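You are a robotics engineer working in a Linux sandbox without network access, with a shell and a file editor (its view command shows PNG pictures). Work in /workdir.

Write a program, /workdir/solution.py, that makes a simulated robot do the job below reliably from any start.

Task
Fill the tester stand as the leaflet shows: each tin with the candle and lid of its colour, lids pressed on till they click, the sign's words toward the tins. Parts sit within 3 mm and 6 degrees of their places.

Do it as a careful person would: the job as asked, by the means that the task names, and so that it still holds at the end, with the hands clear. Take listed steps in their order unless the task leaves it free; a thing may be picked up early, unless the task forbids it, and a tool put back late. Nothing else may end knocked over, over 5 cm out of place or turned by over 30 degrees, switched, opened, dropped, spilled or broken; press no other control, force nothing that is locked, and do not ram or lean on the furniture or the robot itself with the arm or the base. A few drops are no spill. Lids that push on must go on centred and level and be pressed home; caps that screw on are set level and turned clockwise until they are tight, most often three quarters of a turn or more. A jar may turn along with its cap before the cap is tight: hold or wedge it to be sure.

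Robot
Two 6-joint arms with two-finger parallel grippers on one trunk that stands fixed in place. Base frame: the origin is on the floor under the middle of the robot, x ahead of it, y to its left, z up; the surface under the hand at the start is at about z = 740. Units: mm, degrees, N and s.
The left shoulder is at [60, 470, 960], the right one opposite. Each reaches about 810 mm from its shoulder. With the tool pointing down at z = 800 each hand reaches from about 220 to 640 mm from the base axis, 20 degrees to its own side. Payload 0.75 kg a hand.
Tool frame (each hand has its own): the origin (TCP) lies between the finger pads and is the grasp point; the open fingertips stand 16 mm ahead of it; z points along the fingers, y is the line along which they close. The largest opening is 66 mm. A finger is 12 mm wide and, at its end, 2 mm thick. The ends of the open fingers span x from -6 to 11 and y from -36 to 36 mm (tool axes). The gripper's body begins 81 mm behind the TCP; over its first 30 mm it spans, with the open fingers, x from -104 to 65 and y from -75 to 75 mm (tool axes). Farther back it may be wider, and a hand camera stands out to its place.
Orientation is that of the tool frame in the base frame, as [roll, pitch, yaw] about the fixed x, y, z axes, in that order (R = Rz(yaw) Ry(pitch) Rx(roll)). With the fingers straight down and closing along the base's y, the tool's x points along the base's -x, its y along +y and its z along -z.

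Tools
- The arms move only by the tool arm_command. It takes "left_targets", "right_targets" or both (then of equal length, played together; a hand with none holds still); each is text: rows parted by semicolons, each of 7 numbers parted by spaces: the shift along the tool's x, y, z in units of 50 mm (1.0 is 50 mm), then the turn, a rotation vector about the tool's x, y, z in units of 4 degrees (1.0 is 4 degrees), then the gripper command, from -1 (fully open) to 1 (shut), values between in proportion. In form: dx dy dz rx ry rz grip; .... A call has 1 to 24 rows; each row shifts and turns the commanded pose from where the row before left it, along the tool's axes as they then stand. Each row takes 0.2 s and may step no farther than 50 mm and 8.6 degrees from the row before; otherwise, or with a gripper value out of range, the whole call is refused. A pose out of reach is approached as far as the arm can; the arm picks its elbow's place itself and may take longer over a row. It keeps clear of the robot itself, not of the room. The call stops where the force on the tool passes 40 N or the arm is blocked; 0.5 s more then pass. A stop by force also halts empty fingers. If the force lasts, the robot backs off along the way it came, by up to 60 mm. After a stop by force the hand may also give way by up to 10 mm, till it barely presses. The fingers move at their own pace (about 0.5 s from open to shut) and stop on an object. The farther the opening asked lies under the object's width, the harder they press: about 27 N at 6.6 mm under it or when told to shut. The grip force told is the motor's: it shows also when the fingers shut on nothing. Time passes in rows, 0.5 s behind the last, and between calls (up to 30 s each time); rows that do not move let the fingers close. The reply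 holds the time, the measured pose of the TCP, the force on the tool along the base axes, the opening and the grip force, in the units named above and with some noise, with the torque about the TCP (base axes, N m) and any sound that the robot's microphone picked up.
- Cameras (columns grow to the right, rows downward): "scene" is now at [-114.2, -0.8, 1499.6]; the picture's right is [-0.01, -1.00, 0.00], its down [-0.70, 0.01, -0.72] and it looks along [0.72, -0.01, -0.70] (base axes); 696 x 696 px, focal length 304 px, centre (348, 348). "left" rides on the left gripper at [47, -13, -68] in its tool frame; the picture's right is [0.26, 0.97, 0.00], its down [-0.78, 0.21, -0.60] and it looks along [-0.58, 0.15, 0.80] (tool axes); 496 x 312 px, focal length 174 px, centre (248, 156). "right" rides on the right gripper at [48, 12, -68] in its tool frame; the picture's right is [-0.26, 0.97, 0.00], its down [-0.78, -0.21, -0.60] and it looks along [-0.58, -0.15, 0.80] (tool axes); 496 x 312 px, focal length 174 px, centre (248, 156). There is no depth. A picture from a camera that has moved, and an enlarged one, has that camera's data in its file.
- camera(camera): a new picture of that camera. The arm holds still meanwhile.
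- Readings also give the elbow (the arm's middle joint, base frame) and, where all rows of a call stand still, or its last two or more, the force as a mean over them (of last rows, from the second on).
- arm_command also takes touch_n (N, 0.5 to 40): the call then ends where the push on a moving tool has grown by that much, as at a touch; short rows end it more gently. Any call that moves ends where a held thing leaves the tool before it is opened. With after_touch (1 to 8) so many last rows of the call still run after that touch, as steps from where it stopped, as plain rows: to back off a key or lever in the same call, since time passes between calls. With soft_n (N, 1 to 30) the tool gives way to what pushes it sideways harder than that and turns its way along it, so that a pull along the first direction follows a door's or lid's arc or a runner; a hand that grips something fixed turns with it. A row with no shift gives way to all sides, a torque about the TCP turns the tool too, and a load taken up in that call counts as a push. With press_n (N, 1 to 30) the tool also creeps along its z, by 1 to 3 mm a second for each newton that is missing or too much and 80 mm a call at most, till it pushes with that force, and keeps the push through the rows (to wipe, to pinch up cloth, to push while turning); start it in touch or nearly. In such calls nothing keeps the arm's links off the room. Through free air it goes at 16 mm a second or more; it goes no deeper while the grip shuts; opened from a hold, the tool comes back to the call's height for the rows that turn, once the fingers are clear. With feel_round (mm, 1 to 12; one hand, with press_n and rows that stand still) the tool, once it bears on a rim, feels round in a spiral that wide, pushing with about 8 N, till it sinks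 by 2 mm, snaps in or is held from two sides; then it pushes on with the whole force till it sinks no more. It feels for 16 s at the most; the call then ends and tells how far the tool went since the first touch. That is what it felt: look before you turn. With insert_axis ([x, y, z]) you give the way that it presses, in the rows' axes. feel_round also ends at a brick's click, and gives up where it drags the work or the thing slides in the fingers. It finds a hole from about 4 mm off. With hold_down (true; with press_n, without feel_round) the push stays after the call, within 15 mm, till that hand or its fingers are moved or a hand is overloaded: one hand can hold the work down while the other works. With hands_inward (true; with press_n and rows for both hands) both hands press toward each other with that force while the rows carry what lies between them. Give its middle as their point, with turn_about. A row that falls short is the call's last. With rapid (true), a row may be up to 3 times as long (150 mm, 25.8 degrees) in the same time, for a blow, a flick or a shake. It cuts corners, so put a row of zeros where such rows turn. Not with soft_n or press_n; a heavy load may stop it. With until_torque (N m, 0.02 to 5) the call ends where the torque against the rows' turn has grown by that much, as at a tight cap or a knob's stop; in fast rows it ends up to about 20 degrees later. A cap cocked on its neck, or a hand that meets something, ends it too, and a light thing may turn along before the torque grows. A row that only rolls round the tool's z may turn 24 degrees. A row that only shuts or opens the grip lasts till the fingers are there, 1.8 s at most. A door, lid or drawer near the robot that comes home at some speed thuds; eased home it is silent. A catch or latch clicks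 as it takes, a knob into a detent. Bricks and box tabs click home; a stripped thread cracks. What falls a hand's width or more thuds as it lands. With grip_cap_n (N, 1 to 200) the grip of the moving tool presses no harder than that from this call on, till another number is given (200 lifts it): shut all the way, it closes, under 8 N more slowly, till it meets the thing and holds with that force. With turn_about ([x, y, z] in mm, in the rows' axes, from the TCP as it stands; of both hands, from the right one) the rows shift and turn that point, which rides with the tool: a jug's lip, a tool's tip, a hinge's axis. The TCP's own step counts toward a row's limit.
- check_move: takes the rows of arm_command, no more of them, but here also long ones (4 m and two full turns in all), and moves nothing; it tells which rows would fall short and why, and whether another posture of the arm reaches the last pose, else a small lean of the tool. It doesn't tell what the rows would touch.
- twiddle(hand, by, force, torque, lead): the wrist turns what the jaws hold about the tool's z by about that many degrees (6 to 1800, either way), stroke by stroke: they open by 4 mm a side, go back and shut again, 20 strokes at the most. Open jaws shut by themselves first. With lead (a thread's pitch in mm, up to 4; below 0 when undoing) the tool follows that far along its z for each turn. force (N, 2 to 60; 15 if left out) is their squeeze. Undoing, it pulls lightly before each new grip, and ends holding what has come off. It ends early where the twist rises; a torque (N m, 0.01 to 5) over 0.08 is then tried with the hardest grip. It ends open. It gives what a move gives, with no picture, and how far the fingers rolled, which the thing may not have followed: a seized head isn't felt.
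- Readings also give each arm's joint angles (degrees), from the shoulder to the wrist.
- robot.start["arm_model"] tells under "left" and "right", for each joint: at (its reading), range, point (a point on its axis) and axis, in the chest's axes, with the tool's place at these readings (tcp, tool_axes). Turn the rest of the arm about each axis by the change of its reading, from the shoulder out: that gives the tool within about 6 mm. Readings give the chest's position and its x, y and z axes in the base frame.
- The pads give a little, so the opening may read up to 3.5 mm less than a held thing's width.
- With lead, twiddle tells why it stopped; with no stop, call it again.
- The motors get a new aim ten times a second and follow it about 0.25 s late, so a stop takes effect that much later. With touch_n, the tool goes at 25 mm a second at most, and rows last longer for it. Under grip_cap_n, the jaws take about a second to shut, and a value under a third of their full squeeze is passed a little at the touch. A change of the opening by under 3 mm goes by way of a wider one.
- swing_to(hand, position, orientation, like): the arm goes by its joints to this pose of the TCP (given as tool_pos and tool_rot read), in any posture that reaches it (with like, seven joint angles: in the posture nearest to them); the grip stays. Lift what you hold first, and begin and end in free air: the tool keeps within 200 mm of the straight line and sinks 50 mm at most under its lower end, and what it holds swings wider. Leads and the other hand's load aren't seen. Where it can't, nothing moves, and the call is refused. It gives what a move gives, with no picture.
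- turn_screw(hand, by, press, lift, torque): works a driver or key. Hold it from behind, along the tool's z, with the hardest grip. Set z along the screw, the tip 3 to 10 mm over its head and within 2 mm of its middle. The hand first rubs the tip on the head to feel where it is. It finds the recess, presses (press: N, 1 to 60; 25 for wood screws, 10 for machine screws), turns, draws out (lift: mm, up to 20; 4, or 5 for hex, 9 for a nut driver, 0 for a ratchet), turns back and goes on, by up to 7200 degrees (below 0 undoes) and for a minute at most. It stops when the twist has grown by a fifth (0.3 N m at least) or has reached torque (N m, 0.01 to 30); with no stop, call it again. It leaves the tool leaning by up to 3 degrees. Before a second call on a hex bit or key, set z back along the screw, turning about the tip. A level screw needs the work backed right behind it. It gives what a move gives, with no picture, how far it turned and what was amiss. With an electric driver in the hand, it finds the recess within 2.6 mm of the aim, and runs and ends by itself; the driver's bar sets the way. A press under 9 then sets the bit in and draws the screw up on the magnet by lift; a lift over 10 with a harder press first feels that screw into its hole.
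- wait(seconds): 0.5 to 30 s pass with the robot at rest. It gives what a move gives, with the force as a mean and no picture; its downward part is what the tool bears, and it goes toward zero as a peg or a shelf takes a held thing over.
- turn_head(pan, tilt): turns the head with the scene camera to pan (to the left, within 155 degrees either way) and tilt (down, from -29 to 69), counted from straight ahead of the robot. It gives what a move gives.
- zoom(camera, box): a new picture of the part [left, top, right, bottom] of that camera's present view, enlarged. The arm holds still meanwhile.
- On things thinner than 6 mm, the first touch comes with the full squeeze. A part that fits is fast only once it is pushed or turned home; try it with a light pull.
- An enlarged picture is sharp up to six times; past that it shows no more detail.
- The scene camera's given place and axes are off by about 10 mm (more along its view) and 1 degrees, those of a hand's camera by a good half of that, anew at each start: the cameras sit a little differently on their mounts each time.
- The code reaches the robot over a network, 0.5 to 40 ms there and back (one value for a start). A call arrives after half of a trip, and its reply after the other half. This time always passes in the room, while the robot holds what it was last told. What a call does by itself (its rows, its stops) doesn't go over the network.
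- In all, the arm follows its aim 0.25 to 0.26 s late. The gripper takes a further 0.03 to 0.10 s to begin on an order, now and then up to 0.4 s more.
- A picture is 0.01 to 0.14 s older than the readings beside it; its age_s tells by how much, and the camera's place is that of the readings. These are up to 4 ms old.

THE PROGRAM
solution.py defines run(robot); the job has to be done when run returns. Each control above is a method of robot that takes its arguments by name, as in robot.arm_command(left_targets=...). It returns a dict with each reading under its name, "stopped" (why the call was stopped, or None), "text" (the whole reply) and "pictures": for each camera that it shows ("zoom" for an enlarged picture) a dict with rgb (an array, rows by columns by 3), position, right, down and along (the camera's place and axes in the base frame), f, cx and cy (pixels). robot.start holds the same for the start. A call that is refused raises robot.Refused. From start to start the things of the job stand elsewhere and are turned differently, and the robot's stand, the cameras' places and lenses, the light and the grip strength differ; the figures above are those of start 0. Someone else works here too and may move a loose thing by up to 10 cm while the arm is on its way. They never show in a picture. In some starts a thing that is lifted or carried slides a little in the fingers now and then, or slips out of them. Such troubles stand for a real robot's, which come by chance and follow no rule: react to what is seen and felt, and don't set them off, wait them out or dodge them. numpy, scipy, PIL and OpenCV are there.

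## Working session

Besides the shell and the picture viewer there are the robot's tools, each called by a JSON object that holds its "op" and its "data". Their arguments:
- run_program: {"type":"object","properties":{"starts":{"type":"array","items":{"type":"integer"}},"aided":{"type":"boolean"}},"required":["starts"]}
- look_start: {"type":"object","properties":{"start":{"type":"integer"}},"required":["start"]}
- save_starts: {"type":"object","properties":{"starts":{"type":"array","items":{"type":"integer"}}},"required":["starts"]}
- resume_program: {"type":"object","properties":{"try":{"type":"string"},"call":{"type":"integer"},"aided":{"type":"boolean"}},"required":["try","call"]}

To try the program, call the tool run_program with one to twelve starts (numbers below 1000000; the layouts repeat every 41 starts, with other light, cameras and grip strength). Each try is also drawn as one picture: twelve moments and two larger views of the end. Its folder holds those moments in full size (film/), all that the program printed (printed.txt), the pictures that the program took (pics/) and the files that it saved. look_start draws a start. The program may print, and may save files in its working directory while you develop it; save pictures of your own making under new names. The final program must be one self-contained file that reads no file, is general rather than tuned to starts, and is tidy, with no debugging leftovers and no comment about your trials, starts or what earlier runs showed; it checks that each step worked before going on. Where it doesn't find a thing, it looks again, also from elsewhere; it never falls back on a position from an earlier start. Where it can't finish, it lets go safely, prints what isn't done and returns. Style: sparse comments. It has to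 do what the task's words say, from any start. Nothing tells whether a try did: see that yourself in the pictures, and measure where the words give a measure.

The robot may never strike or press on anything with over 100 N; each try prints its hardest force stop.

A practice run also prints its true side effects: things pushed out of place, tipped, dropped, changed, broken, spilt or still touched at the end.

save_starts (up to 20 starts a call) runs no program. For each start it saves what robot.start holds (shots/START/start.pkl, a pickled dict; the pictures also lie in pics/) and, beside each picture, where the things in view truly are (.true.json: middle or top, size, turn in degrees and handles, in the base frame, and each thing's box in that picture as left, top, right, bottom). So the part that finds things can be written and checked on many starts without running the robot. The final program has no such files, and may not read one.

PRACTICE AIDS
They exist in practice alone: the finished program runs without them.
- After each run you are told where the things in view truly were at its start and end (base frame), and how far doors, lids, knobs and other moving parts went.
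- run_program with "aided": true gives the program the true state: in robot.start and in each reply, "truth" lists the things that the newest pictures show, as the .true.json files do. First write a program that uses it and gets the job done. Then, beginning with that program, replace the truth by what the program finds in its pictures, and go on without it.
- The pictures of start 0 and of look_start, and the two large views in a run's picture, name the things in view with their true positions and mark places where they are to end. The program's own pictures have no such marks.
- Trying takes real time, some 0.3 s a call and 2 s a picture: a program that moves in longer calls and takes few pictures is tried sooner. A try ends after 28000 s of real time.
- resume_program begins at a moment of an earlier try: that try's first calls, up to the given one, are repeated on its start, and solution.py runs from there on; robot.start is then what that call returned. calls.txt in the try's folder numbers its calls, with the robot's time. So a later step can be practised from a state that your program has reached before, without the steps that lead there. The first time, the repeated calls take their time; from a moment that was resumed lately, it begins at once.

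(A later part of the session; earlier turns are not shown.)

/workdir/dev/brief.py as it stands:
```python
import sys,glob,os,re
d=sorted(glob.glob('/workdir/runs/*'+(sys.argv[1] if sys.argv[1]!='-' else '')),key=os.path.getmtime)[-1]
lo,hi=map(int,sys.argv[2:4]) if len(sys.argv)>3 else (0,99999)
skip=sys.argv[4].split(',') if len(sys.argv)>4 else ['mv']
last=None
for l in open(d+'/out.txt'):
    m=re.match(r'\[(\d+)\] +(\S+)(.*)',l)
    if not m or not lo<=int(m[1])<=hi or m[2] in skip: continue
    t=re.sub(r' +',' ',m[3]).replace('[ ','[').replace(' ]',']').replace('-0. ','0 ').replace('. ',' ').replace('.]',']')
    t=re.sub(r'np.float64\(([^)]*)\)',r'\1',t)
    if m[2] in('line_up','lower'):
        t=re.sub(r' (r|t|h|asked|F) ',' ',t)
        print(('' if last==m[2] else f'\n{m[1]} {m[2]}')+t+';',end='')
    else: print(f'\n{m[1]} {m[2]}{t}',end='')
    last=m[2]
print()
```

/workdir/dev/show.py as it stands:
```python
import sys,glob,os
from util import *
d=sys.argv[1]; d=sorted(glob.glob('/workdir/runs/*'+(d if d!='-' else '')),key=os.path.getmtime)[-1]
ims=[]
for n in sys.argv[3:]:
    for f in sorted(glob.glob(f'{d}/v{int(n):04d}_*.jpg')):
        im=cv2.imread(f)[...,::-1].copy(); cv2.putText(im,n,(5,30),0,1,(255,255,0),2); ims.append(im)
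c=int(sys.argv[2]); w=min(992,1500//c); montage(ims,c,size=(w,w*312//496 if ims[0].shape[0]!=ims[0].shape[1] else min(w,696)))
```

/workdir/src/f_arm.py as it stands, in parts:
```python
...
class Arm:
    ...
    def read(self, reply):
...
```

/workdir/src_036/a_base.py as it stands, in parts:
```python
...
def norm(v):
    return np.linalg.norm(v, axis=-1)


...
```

View /workdir/dev/m.png

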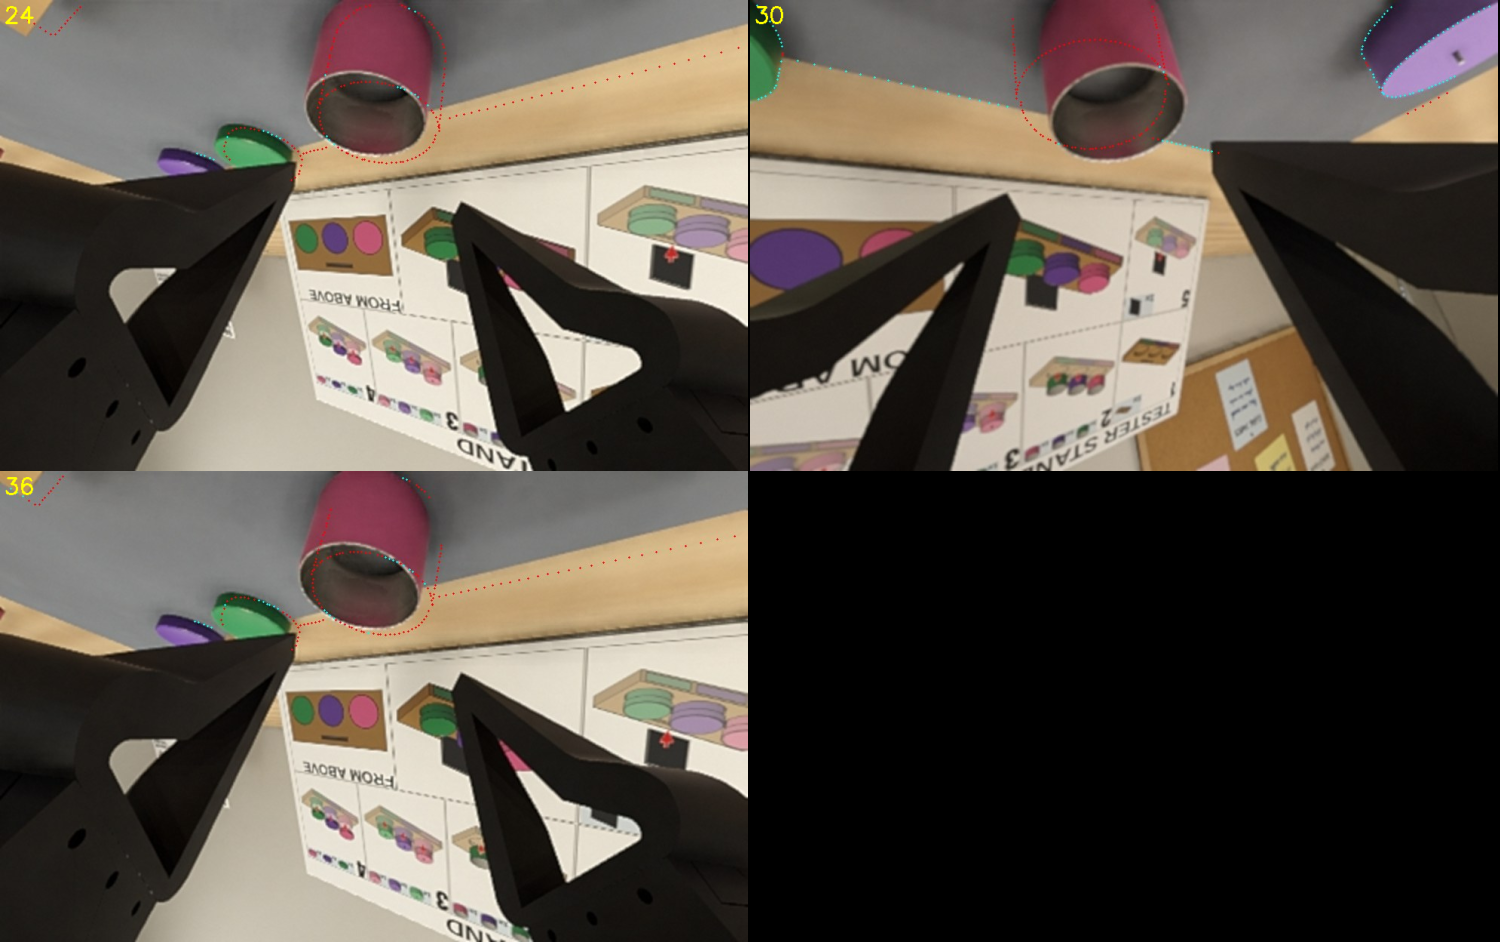

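```bash
cd /workdir/dev; python3 brief.py 036_start52 5 92 mv,like,face,'!!',mount,line_up,lower | cut -c1-135
```

```text
5 survey board:1.00/249(0.1) stand:0.98/223(0.1) pink tin:0.86/50(0.2) purple tin:0.86/59(0.2) green tin:0.95/48(0.2) pink candle:0.96/
7 look l [-23.3 6.9 9.6 1.4 0.5 4] 383 0.93
9 look l [3.4 0.5 -8.5 0.1 0.2 -1.9] 379 0.83
11 look l [1 -1.4 -1.6 0 0.5 0.2] 438 0.98
12 survey board:1.00/175(0.1) stand:0.98/223(0.1) pink tin:0.89/50(0.3) purple tin:0.88/59(0.2) green tin:0.00/0(0.0) pink candle:0.00/
15 look r [-13.9 -2.9 2.7 -1.2 0.8 -0.9] 467 0.89
17 look r [-1.8 1.7 -0.5 -0.3 0.2 0.2] 602 0.88
19 look r [0.7 -0.1 -1.3 -0.1 0.4 0.7] 462 0.87
20 survey board:1.00/198(0.1) stand:0.99/223(0.1) pink tin:0.88/50(0.3) purple tin:0.86/59(0.2) green tin:0.95/48(0.2) pink candle:0.96
21 PICK pink tin left 40
24 look l [1.8 3.5 -0.6 0.4 -0.1 0.2] 24 0.11 pink tin [-2.6 -1.3 0 0 0 0] 13 0.1
24 inspect pink tin [-9.1 -9.7 -2.3 0.5 2 -0] [0.06, 0.02, 0.63] z 746.7 tilt 2.1
25 survey board:1.00/210(0.1) stand:0.98/223(0.1) pink tin:0.00/0(0.0) purple tin:0.84/59(0.1) green tin:0.00/0(0.0) pink candle:0.91/4
27 PICK pink tin right 40
30 look r [3.3 -1.5 -0.1 -0.2 -0.4 -0.4] 120 0.47 pink tin [3.2 0.7 0.1 0.7 2 0] 3 0.03
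30 inspect pink tin [7.6 10.2 1.4 -1.8 -0.3 0.1] [0.16, 0.11, 0.59] z 748.1 tilt 2.2
31 survey board:1.00/194(0.1) stand:0.99/221(0.2) pink tin:1.00/1(0.4) purple tin:0.84/60(0.3) green tin:0.92/47(0.2) pink candle:0.91/
33 PICK pink tin left 40
36 look l [1.9 3.2 -0.1 0.3 -0.2 0.2] 30 0.16 pink tin [-1 -2 -0.2 2.3 -2.5 0] 15 0.14
36 inspect pink tin [-8.1 -9.8 -2.2 1.9 0.7 -0.1] [0.1, 0.01, 0.66] z 745.9 tilt 2.5
37 survey board:1.00/216(0.0) stand:0.98/223(0.1) pink tin:0.00/0(0.0) purple tin:0.88/59(0.2) green tin:0.00/0(0.0) pink candle:0.93/4
39 PICK pink tin right 40
42 look r [-0.2 0.1 -0.3 -0.1 0 0] 130 0.53 pink tin [0.5 -0.9 -0.1 -1.8 -2.1 -0] 15 0.15
42 inspect pink tin [8.1 9.5 2.2 -2 -0.4 0.1] [0.13, 0.07, 0.55] z 748.2 tilt 2.4
43 survey board:1.00/193(0.0) stand:1.00/220(0.2) pink tin:0.00/0(0.0) purple tin:0.84/60(0.3) green tin:0.92/47(0.2) pink candle:0.89/
45 PICK pink tin left 40
48 look l [3.2 5.6 -0.6 0.6 -0.3 0.5] 51 0.27 pink tin [-1 -0.7 -0.4 2.2 -2 0] 27 0.28
48 inspect pink tin [-7.2 -10.3 -0.8 1.6 0.3 -0.1] [0.16, 0.22, 0.62] z 747.4 tilt 2.4
49 survey board:1.00/217(0.0) stand:0.98/223(0.2) pink tin:0.00/0(0.0) purple tin:0.86/59(0.2) green tin:0.00/0(0.0) pink candle:0.93/4
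51 PICK pink tin right 40
54 look r [0 0 -0.2 0 0 -0.1] 132 0.54 pink tin [-0.4 -0.5 -0.1 -1.6 -2.3 -0] 18 0.17
54 inspect pink tin [7.1 10.3 0.8 -1.8 -0.3 0.1] [0.17, 0.09, 0.58] z 748.1 tilt 2.6
55 survey board:1.00/195(0.0) stand:1.00/220(0.2) pink tin:1.00/1(0.3) purple tin:0.88/59(0.2) green tin:0.95/48(0.2) pink candle:0.93/
57 PICK pink tin left 40
60 look l [5.1 5.6 0.4 0.5 -0.5 0.7] 66 0.34 pink tin [-0.9 0 -0.1 1.7 0.9 -0] 18 0.13
60 inspect pink tin [-7.5 -9.8 -2 2.3 0 -0.1] [0.08, 0.02, 0.64] z 746.1 tilt 2.2
61 survey board:1.00/217(0.0) stand:0.98/223(0.1) pink tin:0.00/0(0.0) purple tin:0.86/59(0.2) green tin:1.00/5(0.1) pink candle:0.93/4
63 PICK pink tin right 40
66 look r [0.1 0.3 0.4 0 -0.1 0.1] 126 0.53 pink tin [0.3 -0.6 0 -1.6 -2.2 -0] 18 0.18
66 inspect pink tin [7.7 9.9 1.9 -2.2 -0.1 0.1] [0.15, 0.08, 0.54] z 748.0 tilt 2.4
67 survey board:1.00/193(0.0) stand:1.00/220(0.2) pink tin:0.00/0(0.0) purple tin:0.84/60(0.3) green tin:0.90/47(0.2) pink candle:0.91/
69 PICK pink tin left 40
72 look l [5.2 7.6 1.3 0.7 -0.8 0.6] 106 0.53 pink tin [-1 -1.3 -0.2 1.5 0.3 0] 48 0.37
72 inspect pink tin [-1.1 -1.5 -0.2 2.7 -0.6 0] [0.85, 0.71] z 747.8 tilt 1.8
74 look l [1 0.5 0.6 0.3 -0.2 -0.2] 190 0.96 pink tin [1.7 0.4 0.5 -0.3 -0.4 -0] 126 0.93
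74 inspect pink tin [0 0 0 0 -0.1 -0] [0.85, 0.74] z 748.4 tilt 1.3
79 look l [0 0.3 -0.1 -0.1 0 0] 190 0.95 pink tin [0 0.5 0.4 -0.2 -0.1 0] 133 0.95
79 inspect pink tin [0 0 0 0 0 0] [0.85, 0.75] z 748.8 tilt 1.0
80 gripped 50.4 [-0.59 0 -1.41]
82 held [0.3 0.2 -0.4 0 0.1 -0] [0.89, 0.93, 0.9]
82 look l [-0.2 0 -0.1 0 0 -0.1] 53 1.0
82 PUT pink tin True
85 held [0.2 0.1 1.2 0 -1.9 0.2] [0.3, 0.9, 0.87]
85 look l [4.5 -2.3 0.3 0 -0.5 -0.2] 272 0.79 stand [4 -0.5 -0.3 -0.3 -0.3 -0.4] 77 0.57
87 held [0.1 0 0.7 -0.3 0.6 0.1] [0.81, 0.86, 0.88]
87 look l [0.9 0 0.4 -0.1 -0.2 0.1] 268 0.73 stand [1.2 0.9 -0.3 -0.7 0 0] 67 0.45
87 SETBACK the stand is no longer where it was
90 survey board:1.00/232(0.0) stand:0.97/223(3.4) purple tin:0.85/59(0.2) green tin:0.00/0(0.0) pink candle:0.96/46(0.2) purple candle:
90 PUT pink tin True
92 held [0 0.1 -0.4 0 -0.3 -0] [0.87, 0.9, 0.89]
92 look l [0.2 0.1 -0.1 0.1 0.1 0.1] 267 0.9 stand [0.7 0.3 -0.3 0.1 0 -0.2] 123 0.94
```

```bash
cd /workdir; sed -n '/^class Fit/,$p' src/c_vision.py
```

```text
class Fit:
    """How well the edges of each thing were found, and how sure the poses are."""

    def __init__(self):
        self.share, self.count, self.sought, self.cov = {}, {}, {}, {}

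    def found(self, thing, share=0.5, count=15):
        group = [t for t in self.count if t.moves_with(thing)]
        return sum(self.count[t] for t in group) >= count and sum((self.share[t] - share) * self.sought[t] for t in group) >= 0

    def merit(self, thing):
        sought = self.sought.get(thing, 0)
        return self.share.get(thing, 0) * sought / (sought + 4)

    def total(self):
        return sum(self.count.values())

    def overall(self):
        return self.total() / max(sum(self.sought.values()), 1)


def refine(view, things, blockers, free, reaches=(6, 3, 2), priors=None):
    """Moves the view and things in `free` (a dict of covariances) till the edges match the picture."""
    bodies = list(free)
    priors = {b: (priors or {}).get(b, b.T) for b in bodies}
    information = np.zeros((6 * len(bodies),) * 2)
    for k, b in enumerate(bodies):
        information[6 * k:6 * k + 6, 6 * k:6 * k + 6] = np.linalg.inv(free[b])
    fit = Fit()
    for reach in reaches:
        E = Edges(view, things, blockers)
        if len(E.X) < 6:
            return Fit()
        where, quality = E.candidates(reach)
        J = np.hstack([np.c_[E.gradient, np.radians(np.cross(E.X - b.T[:3, 3], E.gradient))]
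                       * (-1 if b is view else np.array([t.moves_with(b) for t in things])[E.owner, None])
                       for b in bodies])
        pull = information @ np.concatenate([offset(priors[b], b.T) for b in bodies])
        x, rows = np.zeros(J.shape[1]), np.arange(len(J))
        for scale in np.geomspace(0.6 * reach, max(0.2 * reach, 0.6), 5):
            match = quality / (1 + ((where - (J @ x)[:, None]) / scale) ** 2)
            best = match.argmax(1)
            d = where[rows, best]
            w = E.weight * match[rows, best] / (1 + ((d - J @ x) / (2 * scale)) ** 2) / scale ** 2
            H = J.T @ (J * w[:, None]) + information
            x = np.linalg.solve(H, J.T @ (w * d) + pull)
        for k, b in enumerate(bodies):
            b.T = nudged(b.T, x[6 * k:6 * k + 6])
    good = (np.abs(d - J @ x) < 1.0) & (quality[rows, best] > 0.15)
    cov = np.linalg.inv(H)
    fit.cov = {b: cov[6 * k:6 * k + 6, 6 * k:6 * k + 6] for k, b in enumerate(bodies)}
    for k, t in enumerate(things):
        mine = E.owner == k
        fit.count[t], fit.sought[t] = int(good[mine].sum()), int(mine.sum())
        fit.share[t] = (E.weight * good)[mine].sum() / max(E.weight[mine].sum(), 1)
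    fit.E, fit.good, fit.res = E, good, d - J @ x  #DBG
    return fit


def rough_poses(view, things, blockers, body, cov, tries=1500, keep=3):
    """Poses of the view or of a thing, drawn from cov, at which the outlines enclose the right colours."""
    E = Edges(view, things, blockers)
    if E.outline.sum() < 6:
        return []
    weight = E.outline / np.sqrt(np.bincount(E.owner, E.outline)[E.owner] + 20)
    index = np.flatnonzero(E.outline)
    index = index[::1 + len(index) // 300]
    X, normal, weight, E.material = E.X[index], E.normal[index, None], weight[index], E.material[index]
    origin, sign = body.T[:3, 3], -1 if body is view else 1
    random = np.random.default_rng(0)
    root = np.linalg.cholesky(cov)

    def score(x, blur):
        masks = {m: cv2.GaussianBlur(view.masks[m], (0, 0), blur) for m in np.unique(E.material)}
        R = Rotation.from_rotvec(sign * x[:, 3:], degrees=True).as_matrix()
        u = view.project(np.einsum('kij,nj->nki', R, X - origin) + origin + sign * x[:, :3])
        contrast = E.masks_at(masks, u - 1.3 * blur * normal) - E.masks_at(masks, u + 1.3 * blur * normal)
        return weight @ contrast

    x = random.normal(size=(tries, 6)) @ root.T * random.uniform(0.3, 1.5, (tries, 1))
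    for blur, scale, count in ((4, 0.3, 20), (2.5, 0.12, 10), (1.5, 0.05, keep)):
        best = x[np.argsort(-score(x, blur))[:count]]
        x = np.r_[best, np.repeat(best, 30, 0) + scale * random.normal(size=(30 * count, 6)) @ root.T]
    return [nudged(body.T, b) for b in best]


def search(view, things, blockers, free, reaches=(5, 3, 2)):
    """Like refine, for one body that may be far from where it is thought to be."""
    body, = free
    priors, results = {body: body.T}, []
    for body.T in [body.T] + rough_poses(view, things, blockers, body, free[body]):
        fit = refine(view, things, blockers, free, reaches, priors)
        results.append((sum(fit.count[t] * fit.share[t] for t in fit.count), fit, body.T))
    _, fit, body.T = best_first(results)[0]
    return fit
```

```bash
cd /workdir/dev; python3 - <<'E'
import glob,re,numpy as np
for d in sorted(glob.glob('/workdir/runs/03[46]*')):
    L=open(d+'/out.txt').read().replace('np.float64','').split('\n'); M=[]
    for i,l in enumerate(L):
        if ' mount ' in l:
            m=np.array(re.findall(r'-?\d+\.?\d*',re.findall(r'\[(.*?)\]',l)[1]),float); s=float(re.findall(r'\(([\d.]+)\)',l)[-1])
            k=L[i+1]; z=np.array(re.findall(r'-?\d+\.?\d*',re.findall(r'\[(.*?)\]',k)[1]),float)
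            M.append((m,s,z,k.split(']')[2].split()[1]))
    print(d[-2:],*['| dev %.1f/%.1f sh %s looks %s %s'%(np.ptp([m[0][:3] for m in G],axis=0).max(),np.ptp([m[0][3:] for m in G],axis=0).max(),[round(m[1],2) for m in G],[round(float(np.linalg.norm(m[2][:3]))) for m in G],min(m[3] for m in G)) for G in (M[:3],M[3:]) if G])
E
grep -E "mount" ../runs/036_start52/out.txt | cut -c1-60 | head -3; python3 show.py 036_start52 2 7 9
```

```text
19 | dev 0.2/0.2 sh [1.0, 0.99, 0.91] looks [25, 1, 2] 0.9 | dev 0.1/0.1 sh [1.0, 0.99, 0.94] looks [23, 1, 1] 0.89
21 | dev 0.3/0.2 sh [1.0, 0.99, 0.83] looks [11, 1, 0] 0.88 | dev 0.3/0.1 sh [1.0, 0.98, 0.99] looks [11, 0, 1] 0.95
22 | dev 0.2/0.1 sh [0.98, 0.95, 0.87] looks [3, 2, 1] 0.92 | dev 0.2/0.1 sh [1.0, 0.92, 1.0] looks [9, 2, 1] 0.86
25 | dev 6.2/0.8 sh [0.86, 0.85, 0.67] looks [5, 1, 1] 0.82 | dev 0.1/0.0 sh [0.99, 1.0, 1.0] looks [8, 2, 3] 0.93
26 | dev 0.3/0.1 sh [0.86, 0.96, 0.77] looks [15, 1, 1] 0.89 | dev 0.3/0.2 sh [1.0, 0.98, 0.95] looks [14, 1, 2] 0.95
27 | dev 0.2/0.1 sh [0.95, 0.93, 0.87] looks [10, 1, 1] 0.92 | dev 0.2/0.1 sh [1.0, 1.0, 0.95] looks [12, 1, 1] 0.85
30 | dev 0.2/0.2 sh [0.91, 0.97, 0.91] looks [6, 2, 1] 0.88 | dev 0.1/0.1 sh [1.0, 0.98, 0.99] looks [8, 0, 1] 0.86
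53 | dev 0.2/0.1 sh [0.92, 1.0, 1.0] looks [13, 1, 1] 0.94 | dev 0.3/0.2 sh [0.93, 1.0, 0.9] looks [11, 2, 1] 0.88
43 | dev 0.1/0.1 sh [0.99, 0.99, 0.95] looks [6, 2, 1] 0.91 | dev 0.3/0.2 sh [1.0, 0.97, 0.99] looks [4, 2, 2] 0.83
44 | dev 0.4/0.3 sh [1.0, 0.98, 0.92] looks [25, 2, 2] 0.79 | dev 0.2/0.1 sh [1.0, 0.97, 0.99] looks [30, 1, 1] 0.92
46 | dev 0.1/0.1 sh [0.99, 0.99, 0.88] looks [17, 3, 1] 0.91 | dev 0.1/0.1 sh [0.87, 0.89, 0.98] looks [27, 1, 1] 0.89
50 | dev 0.1/0.1 sh [0.98, 0.98, 0.89] looks [12, 2, 2] 0.9 | dev 0.3/0.1 sh [1.0, 0.95, 0.95] looks [12, 1, 1] 0.93
51 | dev 0.1/0.1 sh [0.99, 1.0, 0.95] looks [3, 1, 1] 0.92 | dev 0.2/0.1 sh [1.0, 0.95, 0.98] looks [10, 1, 1] 0.88
52 | dev 6.8/1.3 sh [0.93, 0.98, 0.94] looks [26, 9, 2] 0.83 | dev 0.2/0.1 sh [1.0, 1.0, 0.92] looks [14, 3, 1] 0.87
57 | dev 0.1/0.0 sh [0.96, 1.0, 0.95] looks [15, 0, 1] 0.87 | dev 0.1/0.0 sh [0.99, 0.94, 0.9] looks [20, 1, 1] 0.89
61 | dev 0.1/0.1 sh [0.9, 0.99, 0.97] looks [5, 1, 1] 0.9 | dev 0.1/0.1 sh [1.0, 0.97, 0.99] looks [8, 2, 0] 0.96
64 | dev 0.1/0.0 sh [1.0, 0.88, 0.99] looks [12, 1, 0] 0.97 | dev 0.1/0.1 sh [0.98, 1.0, 0.93] looks [5, 2, 2] 0.92
70 | dev 6.2/1.3 sh [0.93, 0.95, 0.91] looks [15, 7, 5] 0.91 | dev 0.2/0.2 sh [1.0, 0.94, 0.96] looks [5, 1, 3] 0.81
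[7] mount [ 1.61  1.18 -2.85 -0.53  0.19  1.45] {<<run_path>
[9] mount [ 3.45 -3.38 -9.64 -0.78  0.22  0.23] {<<run_path>
[11] mount [ 1.71  1.35 -2.92 -0.53  0.14  1.56] {<<run_path
```

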